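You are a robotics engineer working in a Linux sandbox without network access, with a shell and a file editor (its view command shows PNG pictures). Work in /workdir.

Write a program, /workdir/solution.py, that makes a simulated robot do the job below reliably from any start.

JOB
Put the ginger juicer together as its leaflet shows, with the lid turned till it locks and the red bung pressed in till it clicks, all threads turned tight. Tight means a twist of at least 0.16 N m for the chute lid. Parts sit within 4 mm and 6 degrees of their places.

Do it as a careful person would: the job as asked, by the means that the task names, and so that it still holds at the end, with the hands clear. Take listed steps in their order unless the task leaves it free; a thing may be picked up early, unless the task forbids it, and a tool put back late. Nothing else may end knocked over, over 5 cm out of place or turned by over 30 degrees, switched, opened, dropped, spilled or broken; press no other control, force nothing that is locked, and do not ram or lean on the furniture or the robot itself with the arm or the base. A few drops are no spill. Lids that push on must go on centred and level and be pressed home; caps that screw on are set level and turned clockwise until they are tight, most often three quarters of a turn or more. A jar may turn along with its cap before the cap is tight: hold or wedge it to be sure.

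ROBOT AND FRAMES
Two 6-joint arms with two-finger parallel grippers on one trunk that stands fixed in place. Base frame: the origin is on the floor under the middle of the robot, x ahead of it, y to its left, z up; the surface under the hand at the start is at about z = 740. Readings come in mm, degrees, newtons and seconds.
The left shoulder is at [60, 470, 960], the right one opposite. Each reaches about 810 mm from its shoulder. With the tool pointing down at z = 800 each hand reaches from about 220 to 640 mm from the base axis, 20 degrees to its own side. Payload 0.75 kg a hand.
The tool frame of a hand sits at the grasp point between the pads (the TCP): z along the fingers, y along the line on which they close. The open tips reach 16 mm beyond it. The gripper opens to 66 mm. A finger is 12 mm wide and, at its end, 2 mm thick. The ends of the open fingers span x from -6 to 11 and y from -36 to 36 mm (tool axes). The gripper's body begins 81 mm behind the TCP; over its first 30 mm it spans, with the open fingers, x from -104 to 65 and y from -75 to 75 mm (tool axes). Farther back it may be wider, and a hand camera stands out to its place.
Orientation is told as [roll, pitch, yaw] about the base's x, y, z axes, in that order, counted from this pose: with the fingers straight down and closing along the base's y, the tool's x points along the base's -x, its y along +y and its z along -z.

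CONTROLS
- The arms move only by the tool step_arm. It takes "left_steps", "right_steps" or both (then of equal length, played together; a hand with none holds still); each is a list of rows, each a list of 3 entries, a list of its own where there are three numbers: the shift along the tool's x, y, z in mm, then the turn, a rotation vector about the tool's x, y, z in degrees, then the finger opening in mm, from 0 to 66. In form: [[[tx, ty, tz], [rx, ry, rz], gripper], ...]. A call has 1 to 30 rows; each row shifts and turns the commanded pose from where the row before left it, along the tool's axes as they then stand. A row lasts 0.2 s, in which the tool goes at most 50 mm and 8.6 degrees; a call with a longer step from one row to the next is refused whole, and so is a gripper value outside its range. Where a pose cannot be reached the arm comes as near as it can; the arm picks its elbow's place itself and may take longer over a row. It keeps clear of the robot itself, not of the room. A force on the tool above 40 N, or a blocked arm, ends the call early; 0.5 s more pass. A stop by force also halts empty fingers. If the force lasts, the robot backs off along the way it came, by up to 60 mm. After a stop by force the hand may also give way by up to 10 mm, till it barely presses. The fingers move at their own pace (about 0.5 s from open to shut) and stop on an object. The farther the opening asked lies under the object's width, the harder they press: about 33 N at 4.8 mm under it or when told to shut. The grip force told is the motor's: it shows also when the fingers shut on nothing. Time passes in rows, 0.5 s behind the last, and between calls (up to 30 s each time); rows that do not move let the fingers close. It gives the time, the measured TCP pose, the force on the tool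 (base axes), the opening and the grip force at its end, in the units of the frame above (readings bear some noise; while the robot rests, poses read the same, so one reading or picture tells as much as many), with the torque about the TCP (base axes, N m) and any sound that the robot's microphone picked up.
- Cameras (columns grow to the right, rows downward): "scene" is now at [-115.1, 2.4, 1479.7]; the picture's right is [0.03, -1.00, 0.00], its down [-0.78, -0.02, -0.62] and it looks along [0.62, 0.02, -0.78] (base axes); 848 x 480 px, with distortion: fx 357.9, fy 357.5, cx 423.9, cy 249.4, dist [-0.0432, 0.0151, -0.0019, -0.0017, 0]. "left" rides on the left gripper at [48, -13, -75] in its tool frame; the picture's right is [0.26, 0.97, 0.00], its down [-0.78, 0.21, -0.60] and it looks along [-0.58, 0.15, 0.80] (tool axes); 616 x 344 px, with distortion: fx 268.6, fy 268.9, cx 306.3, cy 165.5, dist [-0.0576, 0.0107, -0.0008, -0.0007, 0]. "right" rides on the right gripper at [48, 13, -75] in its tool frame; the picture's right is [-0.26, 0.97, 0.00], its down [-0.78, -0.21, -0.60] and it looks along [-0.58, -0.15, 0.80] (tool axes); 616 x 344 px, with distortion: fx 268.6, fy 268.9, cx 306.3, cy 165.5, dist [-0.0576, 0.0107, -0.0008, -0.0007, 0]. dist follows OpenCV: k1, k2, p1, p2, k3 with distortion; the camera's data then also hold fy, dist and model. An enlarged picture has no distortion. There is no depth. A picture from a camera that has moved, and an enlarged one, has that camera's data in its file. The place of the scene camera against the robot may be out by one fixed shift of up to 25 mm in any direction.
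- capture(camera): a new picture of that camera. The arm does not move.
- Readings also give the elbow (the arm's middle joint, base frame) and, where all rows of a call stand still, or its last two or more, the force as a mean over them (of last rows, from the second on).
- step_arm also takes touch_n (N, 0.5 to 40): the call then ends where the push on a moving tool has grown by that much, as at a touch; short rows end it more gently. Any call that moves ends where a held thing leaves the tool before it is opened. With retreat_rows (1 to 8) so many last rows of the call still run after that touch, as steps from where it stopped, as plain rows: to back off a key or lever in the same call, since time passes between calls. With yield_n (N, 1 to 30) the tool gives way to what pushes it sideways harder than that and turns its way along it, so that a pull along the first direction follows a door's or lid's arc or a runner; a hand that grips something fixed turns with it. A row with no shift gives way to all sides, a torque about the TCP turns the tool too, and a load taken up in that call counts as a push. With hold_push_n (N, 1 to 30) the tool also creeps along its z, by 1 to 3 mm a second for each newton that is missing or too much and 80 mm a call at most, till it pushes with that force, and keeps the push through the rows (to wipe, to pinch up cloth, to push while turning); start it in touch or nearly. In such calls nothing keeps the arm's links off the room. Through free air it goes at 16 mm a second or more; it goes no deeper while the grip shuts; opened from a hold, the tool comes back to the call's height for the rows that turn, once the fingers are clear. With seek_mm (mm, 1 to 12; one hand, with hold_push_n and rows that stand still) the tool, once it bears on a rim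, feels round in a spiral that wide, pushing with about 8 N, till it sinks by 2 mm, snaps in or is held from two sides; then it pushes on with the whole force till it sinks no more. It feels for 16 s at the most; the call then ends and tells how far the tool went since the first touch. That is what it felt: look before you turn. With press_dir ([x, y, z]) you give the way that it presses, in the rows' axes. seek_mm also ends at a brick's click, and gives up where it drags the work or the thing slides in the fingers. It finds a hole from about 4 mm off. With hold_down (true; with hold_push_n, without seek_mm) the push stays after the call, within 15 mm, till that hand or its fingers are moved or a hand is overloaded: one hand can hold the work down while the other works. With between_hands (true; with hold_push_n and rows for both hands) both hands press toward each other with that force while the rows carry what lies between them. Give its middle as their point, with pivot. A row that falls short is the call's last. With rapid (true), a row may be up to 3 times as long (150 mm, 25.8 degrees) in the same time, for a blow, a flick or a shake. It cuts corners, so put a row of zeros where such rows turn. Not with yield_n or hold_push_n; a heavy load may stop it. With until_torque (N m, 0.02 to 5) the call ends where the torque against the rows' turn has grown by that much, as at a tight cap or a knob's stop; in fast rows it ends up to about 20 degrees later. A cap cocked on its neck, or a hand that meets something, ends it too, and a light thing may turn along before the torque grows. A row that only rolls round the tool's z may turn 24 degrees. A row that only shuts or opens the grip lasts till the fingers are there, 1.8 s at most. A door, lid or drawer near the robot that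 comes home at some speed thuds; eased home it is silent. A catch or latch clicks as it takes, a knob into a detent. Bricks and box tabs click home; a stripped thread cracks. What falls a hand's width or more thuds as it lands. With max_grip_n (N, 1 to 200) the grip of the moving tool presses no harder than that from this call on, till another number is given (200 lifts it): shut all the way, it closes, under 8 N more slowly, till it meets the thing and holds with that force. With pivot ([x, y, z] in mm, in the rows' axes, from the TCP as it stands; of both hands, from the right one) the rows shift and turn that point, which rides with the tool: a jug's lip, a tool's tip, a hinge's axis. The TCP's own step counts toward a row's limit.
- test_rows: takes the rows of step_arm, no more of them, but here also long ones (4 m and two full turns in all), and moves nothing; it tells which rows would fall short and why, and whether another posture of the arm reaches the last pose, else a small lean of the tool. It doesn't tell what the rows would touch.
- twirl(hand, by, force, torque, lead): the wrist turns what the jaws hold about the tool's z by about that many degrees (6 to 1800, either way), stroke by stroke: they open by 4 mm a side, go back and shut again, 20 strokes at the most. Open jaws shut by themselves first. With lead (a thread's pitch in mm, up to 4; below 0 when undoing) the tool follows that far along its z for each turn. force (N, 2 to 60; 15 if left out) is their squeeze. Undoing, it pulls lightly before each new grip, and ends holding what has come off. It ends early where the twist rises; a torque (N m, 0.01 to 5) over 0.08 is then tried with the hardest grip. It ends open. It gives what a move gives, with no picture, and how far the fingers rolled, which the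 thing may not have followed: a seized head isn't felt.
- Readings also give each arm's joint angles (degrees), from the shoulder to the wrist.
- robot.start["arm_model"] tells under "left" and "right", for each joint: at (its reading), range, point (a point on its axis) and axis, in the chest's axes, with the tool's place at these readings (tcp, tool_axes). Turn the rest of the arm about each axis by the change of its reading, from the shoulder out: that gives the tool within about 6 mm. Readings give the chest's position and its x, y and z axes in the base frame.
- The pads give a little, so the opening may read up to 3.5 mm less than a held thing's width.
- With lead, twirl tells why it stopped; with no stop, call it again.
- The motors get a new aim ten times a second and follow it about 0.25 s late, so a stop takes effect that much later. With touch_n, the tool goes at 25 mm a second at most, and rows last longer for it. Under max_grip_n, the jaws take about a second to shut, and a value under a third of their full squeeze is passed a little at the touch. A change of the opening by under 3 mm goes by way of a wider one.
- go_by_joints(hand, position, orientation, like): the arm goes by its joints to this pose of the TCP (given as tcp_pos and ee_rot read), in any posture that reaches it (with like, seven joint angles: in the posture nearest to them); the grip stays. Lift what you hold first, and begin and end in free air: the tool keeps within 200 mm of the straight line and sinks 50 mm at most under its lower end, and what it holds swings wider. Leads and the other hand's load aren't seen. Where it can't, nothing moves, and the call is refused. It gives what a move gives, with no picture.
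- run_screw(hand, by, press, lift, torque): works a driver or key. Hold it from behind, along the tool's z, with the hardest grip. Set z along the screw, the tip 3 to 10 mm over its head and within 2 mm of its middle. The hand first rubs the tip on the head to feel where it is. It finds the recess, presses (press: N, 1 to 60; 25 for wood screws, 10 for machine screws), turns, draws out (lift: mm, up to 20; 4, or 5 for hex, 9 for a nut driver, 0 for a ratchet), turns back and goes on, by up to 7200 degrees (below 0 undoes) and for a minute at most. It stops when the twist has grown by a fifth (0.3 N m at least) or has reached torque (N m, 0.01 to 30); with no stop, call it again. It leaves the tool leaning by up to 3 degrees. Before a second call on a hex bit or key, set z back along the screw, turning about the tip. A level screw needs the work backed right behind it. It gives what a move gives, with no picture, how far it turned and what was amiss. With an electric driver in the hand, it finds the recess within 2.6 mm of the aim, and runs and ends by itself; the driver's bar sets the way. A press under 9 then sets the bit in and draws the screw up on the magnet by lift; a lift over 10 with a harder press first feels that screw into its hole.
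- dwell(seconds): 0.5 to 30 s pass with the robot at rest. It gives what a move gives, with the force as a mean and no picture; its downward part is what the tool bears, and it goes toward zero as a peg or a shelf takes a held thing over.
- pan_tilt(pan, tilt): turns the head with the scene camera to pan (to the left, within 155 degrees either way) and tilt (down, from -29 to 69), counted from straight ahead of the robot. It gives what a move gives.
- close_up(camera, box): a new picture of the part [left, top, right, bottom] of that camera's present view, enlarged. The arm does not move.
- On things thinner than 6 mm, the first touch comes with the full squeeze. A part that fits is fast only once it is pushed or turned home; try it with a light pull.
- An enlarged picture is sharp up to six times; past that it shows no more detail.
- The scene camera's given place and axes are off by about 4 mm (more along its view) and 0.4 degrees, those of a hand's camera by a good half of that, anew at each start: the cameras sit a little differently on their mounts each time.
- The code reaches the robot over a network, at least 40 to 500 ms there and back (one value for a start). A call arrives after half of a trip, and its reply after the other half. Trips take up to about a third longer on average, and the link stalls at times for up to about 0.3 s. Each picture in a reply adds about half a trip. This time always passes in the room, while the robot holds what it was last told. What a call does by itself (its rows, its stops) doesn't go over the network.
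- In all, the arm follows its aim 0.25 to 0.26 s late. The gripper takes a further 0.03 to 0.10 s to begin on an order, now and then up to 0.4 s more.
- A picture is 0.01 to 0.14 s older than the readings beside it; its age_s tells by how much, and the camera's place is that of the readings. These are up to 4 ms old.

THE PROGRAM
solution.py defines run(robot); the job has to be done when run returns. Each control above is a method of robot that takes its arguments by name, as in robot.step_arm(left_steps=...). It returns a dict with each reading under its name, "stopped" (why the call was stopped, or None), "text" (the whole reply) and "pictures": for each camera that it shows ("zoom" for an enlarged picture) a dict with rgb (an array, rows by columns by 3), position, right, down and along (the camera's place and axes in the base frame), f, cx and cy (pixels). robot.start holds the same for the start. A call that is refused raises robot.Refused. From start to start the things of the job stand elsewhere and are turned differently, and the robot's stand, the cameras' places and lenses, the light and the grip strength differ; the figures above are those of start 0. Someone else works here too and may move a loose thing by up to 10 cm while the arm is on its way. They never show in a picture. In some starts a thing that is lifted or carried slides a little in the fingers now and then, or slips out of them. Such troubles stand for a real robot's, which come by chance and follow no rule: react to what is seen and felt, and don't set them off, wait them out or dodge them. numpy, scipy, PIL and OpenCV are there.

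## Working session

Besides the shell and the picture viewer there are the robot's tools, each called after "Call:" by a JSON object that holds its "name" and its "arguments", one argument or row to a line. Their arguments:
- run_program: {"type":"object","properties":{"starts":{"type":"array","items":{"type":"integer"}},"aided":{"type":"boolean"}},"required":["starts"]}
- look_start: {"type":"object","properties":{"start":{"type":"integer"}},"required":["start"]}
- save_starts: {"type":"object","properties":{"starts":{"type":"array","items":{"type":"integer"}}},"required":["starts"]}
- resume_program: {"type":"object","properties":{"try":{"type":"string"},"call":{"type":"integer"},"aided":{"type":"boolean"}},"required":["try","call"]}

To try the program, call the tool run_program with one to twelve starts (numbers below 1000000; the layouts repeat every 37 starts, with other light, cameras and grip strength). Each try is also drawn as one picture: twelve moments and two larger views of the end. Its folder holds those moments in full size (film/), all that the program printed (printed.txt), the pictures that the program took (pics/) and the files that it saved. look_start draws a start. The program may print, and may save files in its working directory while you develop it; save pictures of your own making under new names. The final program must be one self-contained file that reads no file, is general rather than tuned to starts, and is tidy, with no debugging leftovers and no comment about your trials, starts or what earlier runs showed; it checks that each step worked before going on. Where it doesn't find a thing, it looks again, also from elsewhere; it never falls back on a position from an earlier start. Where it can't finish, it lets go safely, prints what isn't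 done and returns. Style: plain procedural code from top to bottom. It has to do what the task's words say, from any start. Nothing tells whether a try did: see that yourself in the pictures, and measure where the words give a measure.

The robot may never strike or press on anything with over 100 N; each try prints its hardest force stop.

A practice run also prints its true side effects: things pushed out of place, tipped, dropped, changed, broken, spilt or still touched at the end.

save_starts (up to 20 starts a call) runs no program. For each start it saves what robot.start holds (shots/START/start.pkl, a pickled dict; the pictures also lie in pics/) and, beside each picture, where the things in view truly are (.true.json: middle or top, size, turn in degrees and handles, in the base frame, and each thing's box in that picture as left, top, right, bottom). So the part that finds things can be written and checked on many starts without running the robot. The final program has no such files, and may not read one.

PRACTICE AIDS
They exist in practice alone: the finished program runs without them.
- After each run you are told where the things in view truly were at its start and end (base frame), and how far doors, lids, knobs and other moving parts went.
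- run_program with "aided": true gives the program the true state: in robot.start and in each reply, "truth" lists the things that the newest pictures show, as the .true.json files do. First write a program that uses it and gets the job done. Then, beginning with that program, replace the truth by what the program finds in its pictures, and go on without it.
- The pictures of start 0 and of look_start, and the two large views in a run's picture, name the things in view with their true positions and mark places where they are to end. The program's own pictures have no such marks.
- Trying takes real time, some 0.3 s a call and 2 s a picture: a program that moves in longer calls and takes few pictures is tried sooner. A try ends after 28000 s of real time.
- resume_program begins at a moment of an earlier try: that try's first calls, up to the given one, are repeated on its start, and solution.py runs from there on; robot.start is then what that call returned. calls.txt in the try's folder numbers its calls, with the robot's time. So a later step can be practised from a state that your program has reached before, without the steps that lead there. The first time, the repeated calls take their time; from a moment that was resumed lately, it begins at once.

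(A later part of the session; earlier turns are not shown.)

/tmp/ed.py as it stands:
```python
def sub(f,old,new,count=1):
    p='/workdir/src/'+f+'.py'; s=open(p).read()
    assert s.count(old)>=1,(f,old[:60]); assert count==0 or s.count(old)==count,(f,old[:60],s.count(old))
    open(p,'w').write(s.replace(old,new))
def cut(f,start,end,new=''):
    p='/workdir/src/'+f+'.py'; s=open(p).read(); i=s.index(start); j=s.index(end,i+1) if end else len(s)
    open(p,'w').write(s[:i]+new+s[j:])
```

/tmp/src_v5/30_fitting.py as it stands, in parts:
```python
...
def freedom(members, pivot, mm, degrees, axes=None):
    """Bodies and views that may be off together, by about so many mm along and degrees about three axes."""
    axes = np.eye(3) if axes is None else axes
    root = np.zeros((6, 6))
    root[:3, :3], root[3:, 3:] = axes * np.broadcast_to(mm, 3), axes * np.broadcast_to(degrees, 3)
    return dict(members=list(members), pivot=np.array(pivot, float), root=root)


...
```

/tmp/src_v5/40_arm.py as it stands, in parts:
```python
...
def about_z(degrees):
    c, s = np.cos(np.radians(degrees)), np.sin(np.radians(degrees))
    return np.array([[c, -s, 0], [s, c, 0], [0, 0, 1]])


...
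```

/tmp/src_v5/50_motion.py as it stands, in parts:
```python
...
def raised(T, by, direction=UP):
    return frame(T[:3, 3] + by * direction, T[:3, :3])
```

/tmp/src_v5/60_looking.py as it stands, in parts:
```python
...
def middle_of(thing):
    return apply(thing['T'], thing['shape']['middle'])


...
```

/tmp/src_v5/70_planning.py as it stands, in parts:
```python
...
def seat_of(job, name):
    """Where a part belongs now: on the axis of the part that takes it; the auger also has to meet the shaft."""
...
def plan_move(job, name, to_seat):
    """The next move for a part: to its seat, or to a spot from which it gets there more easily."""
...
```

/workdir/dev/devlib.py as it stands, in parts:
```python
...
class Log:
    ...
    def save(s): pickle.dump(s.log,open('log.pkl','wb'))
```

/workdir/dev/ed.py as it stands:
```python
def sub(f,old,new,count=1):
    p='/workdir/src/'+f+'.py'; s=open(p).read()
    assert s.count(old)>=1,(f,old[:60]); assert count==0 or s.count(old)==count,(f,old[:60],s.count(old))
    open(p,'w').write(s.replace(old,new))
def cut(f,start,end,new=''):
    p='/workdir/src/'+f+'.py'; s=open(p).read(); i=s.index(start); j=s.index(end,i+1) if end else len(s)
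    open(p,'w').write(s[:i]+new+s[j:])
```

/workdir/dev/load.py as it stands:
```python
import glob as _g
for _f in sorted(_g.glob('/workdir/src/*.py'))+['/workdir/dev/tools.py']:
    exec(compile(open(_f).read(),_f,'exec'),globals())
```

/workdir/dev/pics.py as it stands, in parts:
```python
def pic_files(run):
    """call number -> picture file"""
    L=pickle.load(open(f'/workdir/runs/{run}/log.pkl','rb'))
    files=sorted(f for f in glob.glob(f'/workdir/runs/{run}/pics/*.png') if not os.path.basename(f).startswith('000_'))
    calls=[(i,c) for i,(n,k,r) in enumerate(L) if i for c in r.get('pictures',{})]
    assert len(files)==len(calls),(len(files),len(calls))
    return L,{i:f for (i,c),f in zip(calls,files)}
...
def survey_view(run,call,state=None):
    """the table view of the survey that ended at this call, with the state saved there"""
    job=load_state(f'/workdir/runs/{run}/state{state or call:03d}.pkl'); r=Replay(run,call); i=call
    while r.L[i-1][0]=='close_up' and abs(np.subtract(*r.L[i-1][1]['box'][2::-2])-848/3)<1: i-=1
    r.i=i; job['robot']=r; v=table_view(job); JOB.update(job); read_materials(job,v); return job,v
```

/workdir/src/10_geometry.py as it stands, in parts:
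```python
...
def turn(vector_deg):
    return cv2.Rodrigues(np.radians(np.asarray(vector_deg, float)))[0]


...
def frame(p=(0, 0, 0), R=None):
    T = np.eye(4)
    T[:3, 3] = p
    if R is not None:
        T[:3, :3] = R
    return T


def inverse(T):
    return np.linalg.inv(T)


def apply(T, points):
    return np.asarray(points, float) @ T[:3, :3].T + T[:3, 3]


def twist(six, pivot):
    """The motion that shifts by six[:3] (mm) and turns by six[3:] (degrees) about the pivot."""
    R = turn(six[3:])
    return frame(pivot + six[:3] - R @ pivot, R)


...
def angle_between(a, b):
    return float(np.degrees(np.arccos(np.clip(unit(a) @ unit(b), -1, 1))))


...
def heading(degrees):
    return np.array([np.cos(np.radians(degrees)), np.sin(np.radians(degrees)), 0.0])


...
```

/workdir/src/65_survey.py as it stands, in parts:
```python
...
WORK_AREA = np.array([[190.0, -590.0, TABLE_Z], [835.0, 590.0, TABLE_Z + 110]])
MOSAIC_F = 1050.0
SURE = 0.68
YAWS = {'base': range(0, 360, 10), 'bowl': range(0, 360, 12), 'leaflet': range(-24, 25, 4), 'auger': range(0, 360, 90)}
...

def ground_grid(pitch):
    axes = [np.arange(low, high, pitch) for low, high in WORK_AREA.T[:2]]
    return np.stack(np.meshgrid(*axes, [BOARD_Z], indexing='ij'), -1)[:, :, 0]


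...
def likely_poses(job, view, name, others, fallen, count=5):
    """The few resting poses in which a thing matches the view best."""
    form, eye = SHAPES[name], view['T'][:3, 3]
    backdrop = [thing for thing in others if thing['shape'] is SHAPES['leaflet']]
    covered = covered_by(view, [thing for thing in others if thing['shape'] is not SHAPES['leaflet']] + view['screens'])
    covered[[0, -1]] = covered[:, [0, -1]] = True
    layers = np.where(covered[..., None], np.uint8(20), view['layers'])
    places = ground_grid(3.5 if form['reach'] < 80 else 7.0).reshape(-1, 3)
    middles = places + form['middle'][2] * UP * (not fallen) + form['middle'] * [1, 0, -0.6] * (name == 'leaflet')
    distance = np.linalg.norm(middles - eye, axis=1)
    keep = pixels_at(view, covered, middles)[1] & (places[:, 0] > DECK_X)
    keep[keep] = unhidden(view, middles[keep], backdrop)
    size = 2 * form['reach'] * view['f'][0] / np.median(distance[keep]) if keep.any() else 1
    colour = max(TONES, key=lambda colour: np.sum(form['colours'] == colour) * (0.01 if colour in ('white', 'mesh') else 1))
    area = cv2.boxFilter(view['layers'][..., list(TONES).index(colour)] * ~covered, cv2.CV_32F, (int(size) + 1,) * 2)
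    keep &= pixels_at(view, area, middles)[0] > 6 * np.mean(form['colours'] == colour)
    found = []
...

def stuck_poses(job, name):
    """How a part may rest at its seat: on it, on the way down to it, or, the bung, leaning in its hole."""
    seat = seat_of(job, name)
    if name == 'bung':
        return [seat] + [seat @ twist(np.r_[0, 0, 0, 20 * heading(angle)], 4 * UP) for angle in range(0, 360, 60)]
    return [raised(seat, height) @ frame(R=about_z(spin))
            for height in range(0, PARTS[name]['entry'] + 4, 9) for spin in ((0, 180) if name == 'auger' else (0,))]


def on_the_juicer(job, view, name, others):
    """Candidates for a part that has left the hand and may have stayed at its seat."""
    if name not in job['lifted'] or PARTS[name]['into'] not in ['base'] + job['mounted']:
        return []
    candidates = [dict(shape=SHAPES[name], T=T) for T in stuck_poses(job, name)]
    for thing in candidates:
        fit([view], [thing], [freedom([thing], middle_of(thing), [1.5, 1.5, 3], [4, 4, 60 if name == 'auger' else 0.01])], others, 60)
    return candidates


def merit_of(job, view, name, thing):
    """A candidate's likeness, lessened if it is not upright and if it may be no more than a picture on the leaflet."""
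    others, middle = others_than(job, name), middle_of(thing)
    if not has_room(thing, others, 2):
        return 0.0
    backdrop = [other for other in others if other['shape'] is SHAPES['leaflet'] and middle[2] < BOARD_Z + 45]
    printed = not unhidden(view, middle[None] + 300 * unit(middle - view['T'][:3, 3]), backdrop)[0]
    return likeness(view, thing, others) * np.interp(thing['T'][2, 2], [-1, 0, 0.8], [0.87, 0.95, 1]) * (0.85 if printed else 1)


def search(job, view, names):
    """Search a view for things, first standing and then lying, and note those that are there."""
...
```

View /tmp/m.png

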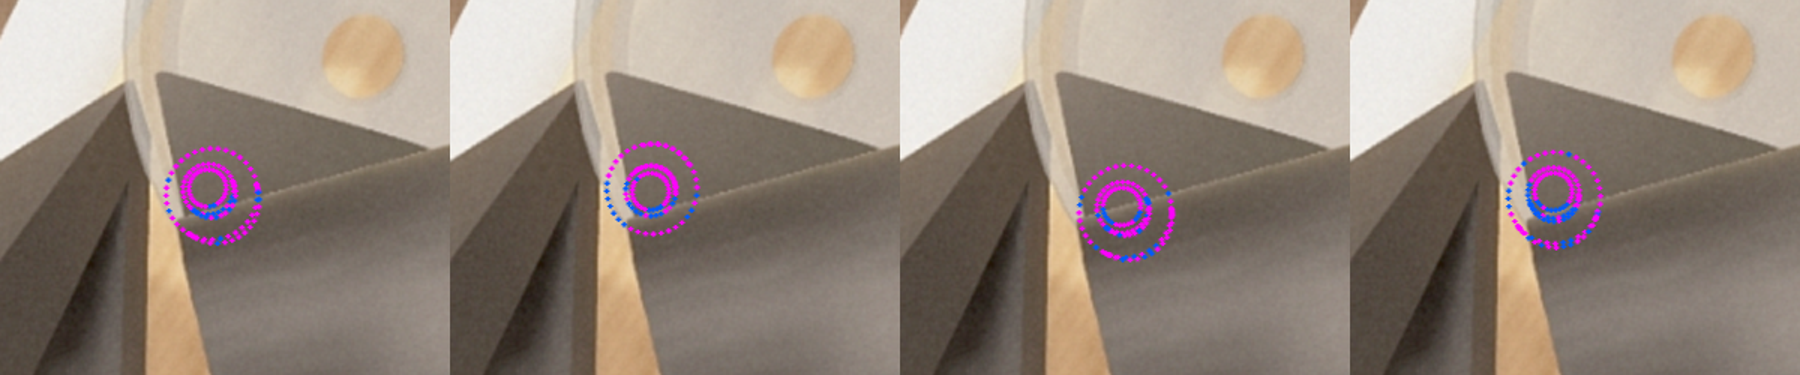

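```bash
cd /workdir; ls runs/046_start149/pics | wc -l; ls runs/046_start149/pics | sort -n | tail -2; sed -i "s/startswith('000_'))$/startswith('000_')); files.sort(key=lambda f:int(os.path.basename(f).split('_')[0]))/" dev/pics.py; export OMP_NUM_THREADS=1 OPENBLAS_NUM_THREADS=1; cd /tmp/w; python /tmp/t1.py
```

```text
812
1037_zoom.json
1037_zoom.png
046_start149 563 bung was [ 411. -351.  758.] 0 true ([432.0, -358.0, 763.0], 180)
  refit [(51, 0.98, array([ 420.1, -357.6,  775.3]), 177.4), (48, 0.95, array([ 420.1, -357.6,  775.2]), 177.3), (10, 0.62, array([ 414. , -349.3,  756.5]), 57.7), (10, 0.6, array([ 410. , -357.9,  766.4]), 89.7)]
   32 1.3
046_start159 247 bung was [484. -55. 758.] 0 true ([509.0, -47.0, 763.0], 90)
  refit [(30, 0.76, array([504.9, -59.3, 759.4]), 88.2), (30, 0.77, array([505. , -59.2, 759.5]), 88.5), (17, 0.68, array([504.6, -59.7, 760.8]), 76.5), (17, 0.67, array([504.6, -59.2, 759. ]), 74.9)]
   32 1.2
046_start159 258 bung was [484. -55. 758.] 0 true ([509.0, -47.0, 763.0], 90)
  refit [(30, 0.81, array([506. , -59. , 762.5]), 91.7), (29, 0.8, array([506. , -59. , 762.4]), 91.7), (16, 0.67, array([490.6, -67.6, 756.2]), 56.2), (16, 0.68, array([497.6, -47. , 761.5]), 77.8)]
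   32 1.0
046_start156 90 pulp cup was [ 474. -387.  740.] 0 true ([464.0, -386.0, 776.0], 180)
  refit [(45, 0.83, array([ 473.5, -387.1,  813.9]), 179.8), (43, 0.81, array([ 473.4, -387.1,  813.8]), 179.8), (-4, 0.48, array([ 473.3, -387.1,  740.3]), 0.7), (-5, 0.48, array([ 473.3, -387.1,  740.3]), 0.7)]
   17 0.7
046_start158 784 hopper was [ 430. -226.  785.] 179 true ([413.0, -229.0, 768.0], 180)
  refit [(76, 0.76, array([ 429.8, -225.4,  784.9]), 179.4), (62, 0.76, array([ 429.8, -225.4,  784.9]), 179.4), (43, 0.71, array([ 432.3, -226.2,  750.9]), 11.0), (41, 0.7, array([ 432.3, -226.3,  750.9]), 11.0)]
   32 2.3
046_start158 810 hopper was [ 430. -226.  785.] 179 true ([413.0, -229.0, 768.0], 180)
  refit [(73, 0.75, array([ 429.3, -225.7,  783.8]), 179.4), (58, 0.75, array([ 429.3, -225.7,  783.8]), 179.4), (8, 0.54, array([ 427.2, -224.9,  750.4]), 11.1), (7, 0.53, array([ 427.2, -224.9,  750.5]), 11.1)]
   32 1.7
```

```bash
cd /workdir; python - <<'EOF'
exec(open('/workdir/dev/ed.py').read())
cut('65_survey','def stuck_poses','def merit_of','''def stuck_poses(job, name):
    """How a part may rest at its seat: on it, on the way down to it, or leaning in the mouth that takes it."""
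    seat, entry, sides = seat_of(job, name), PARTS[name]['entry'], [heading(angle) for angle in range(0, 360, 45)]
    if name == 'bung':
        return [seat] + [seat @ twist(np.r_[0, 0, 0, 20 * side], 4 * UP) for side in sides]
    leaning = [seat @ twist(np.r_[0, 0, 0, tilt * np.cross(UP, side)], 26 * side + entry * UP)
               for side in sides for tilt in (18, 36) if name in ('sieve', 'hopper')]
    return [raised(seat, height) @ frame(R=about_z(spin))
            for height in range(0, entry + 4, 9) for spin in ((0, 180) if name == 'auger' else (0,))] + leaning


def on_the_juicer(job, view, name, others):
    """Candidates for a part that has left the hand and may have stayed at its seat."""
    if name not in job['lifted'] or PARTS[name]['into'] not in ['base'] + job['mounted']:
        return []
    candidates = [dict(shape=SHAPES[name], T=T) for T in stuck_poses(job, name)]
    for thing in candidates:
        mm, degrees = ([1.5, 1.5, 3], 4) if thing['T'][2, 2] > 0.98 else (3, 7)
        fit([view], [thing], [freedom([thing], middle_of(thing), mm, [degrees, degrees, 60 if name == 'auger' else 0.01])], others, 60)
    return candidates


''')
EOF
cat > /tmp/t2.py <<'EOF'
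exec(open('/workdir/dev/harness.py').read()); exec(open('/workdir/dev/pics.py').read())
job,v=survey_view('046_start149',138)
L=job['robot'].L
print([t for _,k,x in L[130:139] for t in x.get('truth',[]) if KEY.get(t['name'])=='sieve'][-1], job['fix'][:2,3], seat_of(job,'sieve')[:3,3])
job['things'].pop('sieve'); job['cands']=[]
search(job,v,['sieve'])
for n,m,T,t in sorted(job['cands'],key=lambda c:-c[1])[:8]: print(round(m,2),apply(T,[0,0,12]).round(),round(angle_between(T[:3,2],UP)))
th=job['things'].get('sieve')
if th:
    m=plan_move(job,'sieve',True); print(m['cost'],m['grip'],m['spot'])
EOF
export OMP_NUM_THREADS=1 OPENBLAS_NUM_THREADS=1; cd /tmp/w; python /tmp/t2.py
```

```text
{'name': 'froth sieve', 'centre': [522.0, 17.0, 846.0], 'size': [58.0, 58.0, 24.0], 'yaw': 141.0, 'tilt': 0, 'foot_top_z': [834.0, 858.0]} [12.42 -1.1 ] [528.41  31.04 819.41]
0.75 [595.  19. 764.] 0
0.48 [522.  24. 835.] 15
0.47 [525.  26. 837.] 21
0.47 [522.  26. 834.] 14
0.47 [521.  24. 835.] 15
0.46 [527.  27. 829.] 14
0.46 [527.  33. 842.] 48
0.45 [522.  27. 834.] 14
inf (0, 20.5, 58.2, 1) None
```

```bash
cd /workdir; python - <<'EOF'
exec(open('/workdir/dev/ed.py').read())
cut('65_survey','def stuck_poses','def merit_of','''def stuck_poses(job, name):
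    """How a part may rest at its seat: on it, on the way down to it, or leaning in or perched on the mouth that takes it."""
    seat, entry, sides = seat_of(job, name), PARTS[name]['entry'], [heading(angle) for angle in range(0, 360, 45)]
    if name == 'bung':
        return [seat] + [seat @ twist(np.r_[0, 0, 0, 20 * side], 4 * UP) for side in sides]
    poses = [raised(seat, height) @ frame(R=about_z(spin))
             for height in range(0, entry + 4, 9) for spin in ((0, 180) if name == 'auger' else (0,))]
    return poses + [seat @ frame(aside * side + entry * UP, turn(tilt * np.cross(side, UP)))
                    for side in sides for aside, tilt in ((4, 18), (12, 0), (22, 0))]


def on_the_juicer(job, view, name, others):
    """Candidates for a part that has left the hand and may have stayed at its seat."""
    if name not in job['lifted'] or PARTS[name]['into'] not in ['base'] + job['mounted']:
        return []
    candidates = [dict(shape=SHAPES[name], T=T) for T in stuck_poses(job, name)]
    for thing in candidates:
        mm, degrees = (1.5, 4) if np.linalg.norm((thing['T'] - seat_of(job, name))[:2, 3]) < 3 else (4, 6)
        fit([view], [thing], [freedom([thing], middle_of(thing), [mm, mm, 3], [degrees, degrees, 60 if name == 'auger' else 0.01])],
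            others, 60)
    return candidates


''')
EOF
export OMP_NUM_THREADS=1 OPENBLAS_NUM_THREADS=1; cd /tmp/w; time python /tmp/t2.py
```

```text
{'name': 'froth sieve', 'centre': [522.0, 17.0, 846.0], 'size': [58.0, 58.0, 24.0], 'yaw': 141.0, 'tilt': 0, 'foot_top_z': [834.0, 858.0]} [12.42 -1.1 ] [528.41  31.04 819.41]
0.82 [515.  18. 841.] 1
0.81 [511.  18. 845.] 0
0.81 [513.  18. 843.] 0
0.75 [595.  19. 764.] 0
0.5 [520.  26. 841.] 21
0.48 [516.  24. 841.] 16
0.48 [513.  23. 844.] 9
0.46 [509.  23. 847.] 9
0.5606359774179303 (0, 20.5, 58.2, 1) None
real	0m7.032s
user	0m6.777s
sys	0m0.296s
```

```bash
cd /workdir; python - <<'EOF'
import pickle
L=pickle.load(open('/workdir/runs/046_start156/log.pkl','rb'))
for _,k,x in L[::-1]:
    t=[t for t in x.get('truth',[]) if 'bowl' in t['name']]
    if t: print(t); break
print({t['name'] for _,k,x in L for t in x.get('truth',[])})
EOF
ls runs/046_start156/survey*.jpg | tail -3; python - <<'EOF'
from PIL import Image
import glob
f=sorted(glob.glob('/workdir/runs/046_start156/pics/*scene.png'))
print(f)
s=[x for x in sorted(glob.glob('/workdir/runs/046_start156/survey*.jpg')) if Image.open(x).size[0]>1000][-1]
Image.open(s).save('/tmp/m.png')
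EOF
```

```text
[{'name': 'juicing bowl', 'centre': [410.0, 620.0, 771.0], 'size': [182.0, 108.0, 62.0], 'yaw': 152.0, 'tilt': 0, 'foot_top_z': [740.0, 802.0]}]
{'juicer auger', 'spout bung', 'feed hopper', 'juicing bowl', 'strainer screen', 'chute lid', 'juicer base', 'juicer leaflet', 'wiper cage', 'compress cloth', 'ring burr', 'hopper lid', 'juicer prep board', 'bung holder', 'ginger pusher', 'froth sieve', 'juice cup', 'pulp cup'}
runs/046_start156/survey412.jpg
runs/046_start156/survey415.jpg
runs/046_start156/survey422.jpg
['/workdir/runs/046_start156/pics/000_scene.png', '/workdir/runs/046_start156/pics/006_scene.png']
```

View /tmp/m.png

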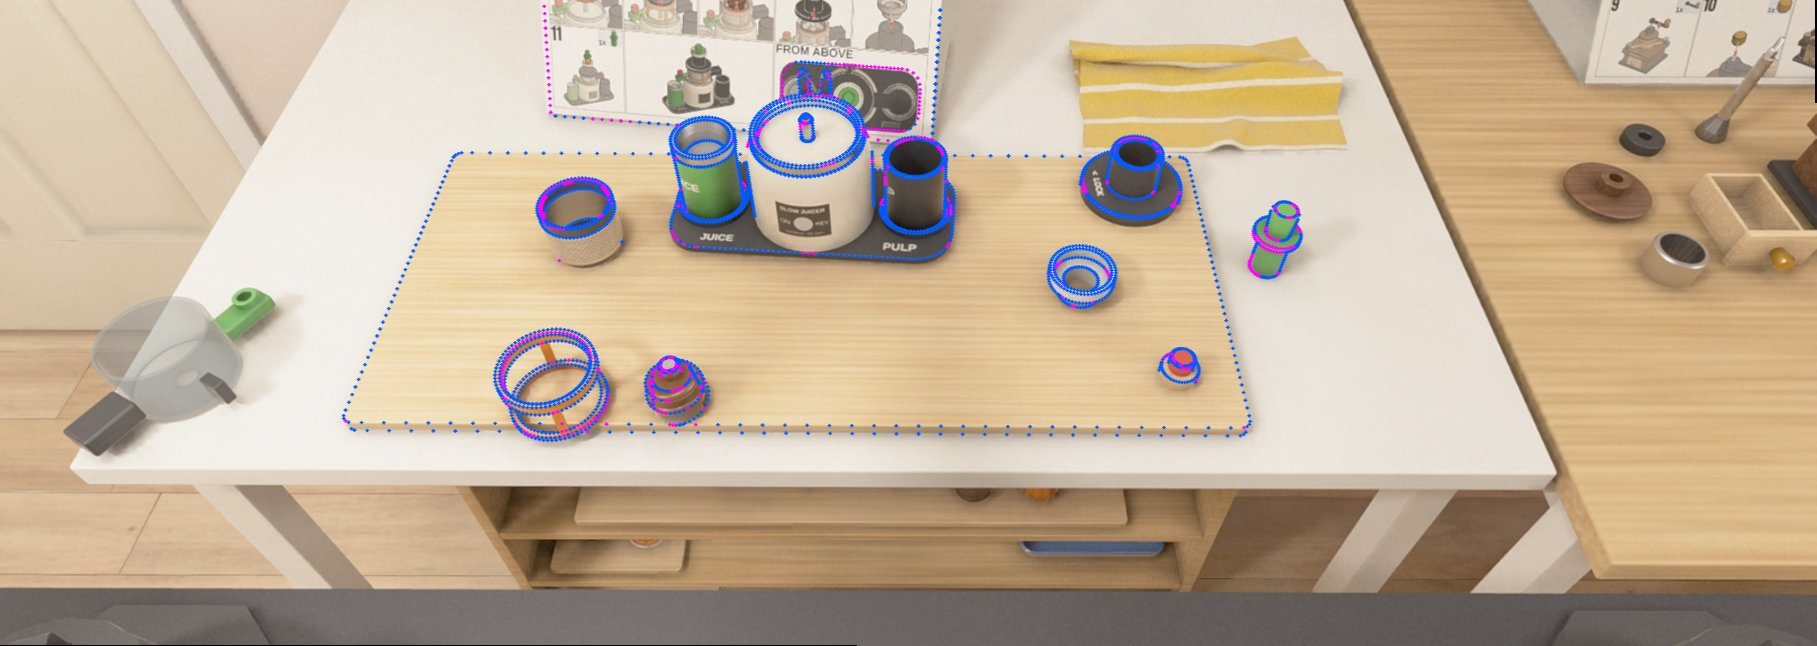

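```bash
cd /workdir; python - <<'EOF'
exec(open('/workdir/dev/ed.py').read())
sub('65_survey','''def ground_grid(pitch):
    axes = [np.arange(low, high, pitch) for low, high in WORK_AREA.T[:2]]
''','''def ground_grid(pitch, wider=0.0):
    axes = [np.arange(low - more, high + more, pitch) for (low, high), more in zip(WORK_AREA.T, (0, wider))]
''')
sub('65_survey','''    places = ground_grid(3.5 if form['reach'] < 80 else 7.0).reshape(-1, 3)
''','''    places = ground_grid(3.5 if form['reach'] < 80 else 7.0, 98).reshape(-1, 3)
    places = places[np.abs(apply(inverse(job['things']['board']['T']), places)[:, 0]) < TABLE_HALF]
''')
sub('65_survey','''MOSAIC_F = 1050.0
''','''TABLE_HALF = 635.0
MOSAIC_F = 1050.0
''')
EOF
cat > /tmp/t2.py <<'EOF'
exec(open('/workdir/dev/harness.py').read()); exec(open('/workdir/dev/pics.py').read())
c=[int(f[-7:-4]) for f in sorted(glob.glob('/workdir/runs/046_start156/state*.pkl')) if int(f[-7:-4])>281][0]
job,v=survey_view('046_start156',c)
print(c,job['things']['board']['T'][:3,3]); job['cands']=[]
search(job,v,['bowl'])
for n,m,T,t in sorted(job['cands'],key=lambda c:-c[1])[:4]: print(round(m,2),apply(T,[0,0,12]).round(),round(angle_between(T[:3,2],UP)))
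if 'bowl' in job['things']:
    m=plan_move(job,'bowl',True); print(m['cost'],m['grip'],m['spot'])
EOF
export OMP_NUM_THREADS=1 OPENBLAS_NUM_THREADS=1; cd /tmp/w; time python /tmp/t2.py; cd /workdir; cat dev/res.sh; bash dev/res.sh 046 151 127; cat solution.py
```

```text
290 [540.18  94.64 740.01]
0.86 [425. 629. 752.] 0
0.6 [425. 630. 752.] 0
0.4 [425. 629. 752.] 0
0.33 [425. 629. 752.] 0
0.7908488538259351 (-42.7, 54.5, 3.7, 1) None
#!/bin/bash
# res.sh RUN START CALL : driver that resumes from a saved state
printf "STATE='/workdir/runs/%s_start%s/state%03d.pkl'\n" $1 $2 $3 > /workdir/solution.py; cat /workdir/dev/driver.py >> /workdir/solution.py
STATE='/workdir/runs/046_start151/state127.pkl'
exec(open('/workdir/dev/harness.py').read())
dev_run=run
def run(robot): dev_run(robot)
real	0m13.778s
user	0m13.583s
sys	0m0.217s
```

Call:
{"name": "resume_program", "arguments": {
  "try": "046_start151",
  "call": 127,
  "aided": true
}}

```text
start 151: the program ran to its end; ended at 1023 s after 393 calls; force stops 0; side effects: none; picture: runs/047_start151/film.png
truly, at the start (base frame, mm): juicer base middle [584.0, 78.0, 816.0], turned 70.0 degrees; juice cup middle [471.0, -243.0, 788.0], turned -24.0 degrees; froth sieve middle [419.0, -112.0, 764.0], turned 70.0 degrees; pulp cup middle [425.0, 83.0, 788.0], turned 175.0 degrees; juicing bowl middle [628.0, 411.0, 783.0], turned -60.0 degrees; wiper cage middle [474.0, 475.0, 774.0], turned 100.0 degrees; strainer screen middle [322.0, 228.0, 779.0], turned 12.0 degrees; juicer auger middle [292.0, 327.0, 773.0], turned 88.0 degrees; feed hopper middle [422.0, 176.0, 768.0], turned -18.0 degrees; ginger pusher middle [335.0, -339.0, 760.0], turned -4.0 degrees; spout bung middle [365.0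, -245.0, 769.0], turned -90.0 degrees; chute lid middle [594.0, -299.0, 778.0], turned 104.0 degrees; bung holder middle [365.0, -245.0, 759.0], turned -90.0 degrees; juicer prep board middle [480.0, 80.0, 746.0], turned -90.0 degrees
truly, at the end (base frame, mm): juicer base middle [584.0, 78.0, 816.0], turned 70.0 degrees; juice cup middle [552.0, -15.0, 798.0], turned 66.0 degrees; froth sieve middle [551.0, -15.0, 832.0], turned 133.0 degrees; pulp cup middle [619.0, 170.0, 798.0], turned 65.0 degrees; juicing bowl middle [575.0, 80.0, 883.0], turned 71.0 degrees; wiper cage middle [585.0, 77.0, 882.0], turned -3.0 degrees; strainer screen middle [584.0, 77.0, 884.0], turned -86.0 degrees; feed hopper middle [585.0, 78.0, 957.0], turned 51.0 degrees; ginger pusher middle [585.0, 77.0, 956.0], turned 91.0 degrees; spout bung middle [560.0, 5.0, 889.0], turned 11.0 degrees; chute lid middle [585.0, 78.0, 931.0], turned -108.0 degrees
Stepping back: the sieve has not stayed where it was put
left []
['heard: thud', 'heard: snap']
```

```bash
cd /workdir; bash dev/res.sh 046 159 244; python - <<'EOF'
import pickle
p='/workdir/runs/046_start159/state244.pkl'
d=pickle.load(open(p,'rb')); d['things']['bung']['dropped']=True; print(d['things'].keys()); pickle.dump(d,open(p,'wb'))
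EOF
```

```text
dict_keys(['board', 'leaflet', 'base', 'lid', 'pulp cup', 'strainer', 'juice cup', 'pusher', 'cage', 'auger', 'sieve', 'hopper', 'holder', 'bowl', 'bung'])
```

Call:
{"name": "resume_program", "arguments": {
  "try": "046_start159",
  "call": 244,
  "aided": true
}}

```text
start 159: the program ran to its end; ended at 1191 s after 303 calls; force stops 0; side effects: none; picture: runs/048_start159/film.png
truly, at the start (base frame, mm): juicer base middle [587.0, 72.0, 816.0], turned 106.0 degrees; juice cup middle [559.0, -155.0, 788.0], turned -68.0 degrees; froth sieve middle [328.0, -173.0, 764.0], turned -126.0 degrees; pulp cup middle [346.0, 76.0, 788.0], turned -18.0 degrees; juicing bowl middle [585.0, 346.0, 783.0], turned -90.0 degrees; wiper cage middle [438.0, 492.0, 771.0], turned -33.0 degrees; strainer screen middle [353.0, 271.0, 779.0], turned 32.0 degrees; juicer auger middle [453.0, 361.0, 780.0], turned -161.0 degrees; feed hopper middle [337.0, -48.0, 768.0], turned -156.0 degrees; ginger pusher middle [435.0, -248.0, 791.0], turned 93.0 degrees; spout bung middle [365.0, -245.0, 769.0], turned -90.0 degrees; chute lid middle [580.0, -337.0, 773.0], turned -128.0 degrees; bung holder middle [365.0, -245.0, 759.0], turned -90.0 degrees; juicer prep board middle [480.0, 80.0, 746.0], turned -90.0 degrees
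truly, at the end (base frame, mm): juicer base middle [587.0, 72.0, 816.0], turned 106.0 degrees; juice cup middle [617.0, -22.0, 798.0], turned -87.0 degrees; froth sieve middle [618.0, -22.0, 832.0], turned 74.0 degrees; pulp cup middle [562.0, 168.0, 798.0], turned 84.0 degrees; juicing bowl middle [580.0, 69.0, 883.0], turned 107.0 degrees; wiper cage middle [588.0, 73.0, 882.0], turned -141.0 degrees; strainer screen middle [589.0, 73.0, 884.0], turned 101.0 degrees; feed hopper middle [589.0, 73.0, 957.0], turned -75.0 degrees; ginger pusher middle [589.0, 74.0, 956.0], turned 128.0 degrees; spout bung middle [611.0, -1.0, 889.0], turned -143.0 degrees; chute lid middle [589.0, 73.0, 931.0], turned 148.0 degrees
left []
['heard: thud', 'heard: thud', 'heard: snap']
```

```bash
cd /workdir; cat dev/build.sh; bash dev/build.sh; wc -l solution.py; python -m pyflakes solution.py 2>&1 | head; grep -n -E "say\(|# dev|JOB|time\.|traceback" solution.py | head; awk 'length>135' solution.py | wc -l; head -20 solution.py; cp -r src /tmp/src_v6; cp solution.py /tmp/solution_v6.py
```

```text
#!/bin/bash
# build.sh [out] : join src/*.py into one file without the development lines
cd /workdir; cat src/*.py | grep -v '# dev$' | python -c "
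import sys,re
s=sys.stdin.read()
s=re.sub(r'\n+(# -{20,}.*)\n+(?=def |class |@)',r'\n\n\n\1\n\n',s)
s=re.sub(r'\n+(# -{20,})',r'\n\n\n\1',s)
sys.stdout.write(s.rstrip()+'\n')" > ${1:-solution.py}
python -m pyflakes ${1:-solution.py} 2>/dev/null; python -c "import ast;ast.parse(open('${1:-solution.py}').read())"; wc -l ${1:-solution.py}
2409 solution.py
2409 solution.py
python3.13: No module named pyflakes
3
import collections
import contextlib
import functools
import itertools

import cv2
import numpy as np
from scipy.ndimage import maximum_filter
from scipy.spatial import ConvexHull, cKDTree
from scipy.spatial.transform import Rotation

UP = np.array([0.0, 0.0, 1.0])


# ---------------------------------------------------------------- poses

def unit(v):
    v = np.asarray(v, float)
    return v / np.maximum(np.linalg.norm(v, axis=-1, keepdims=True), 1e-12)
```

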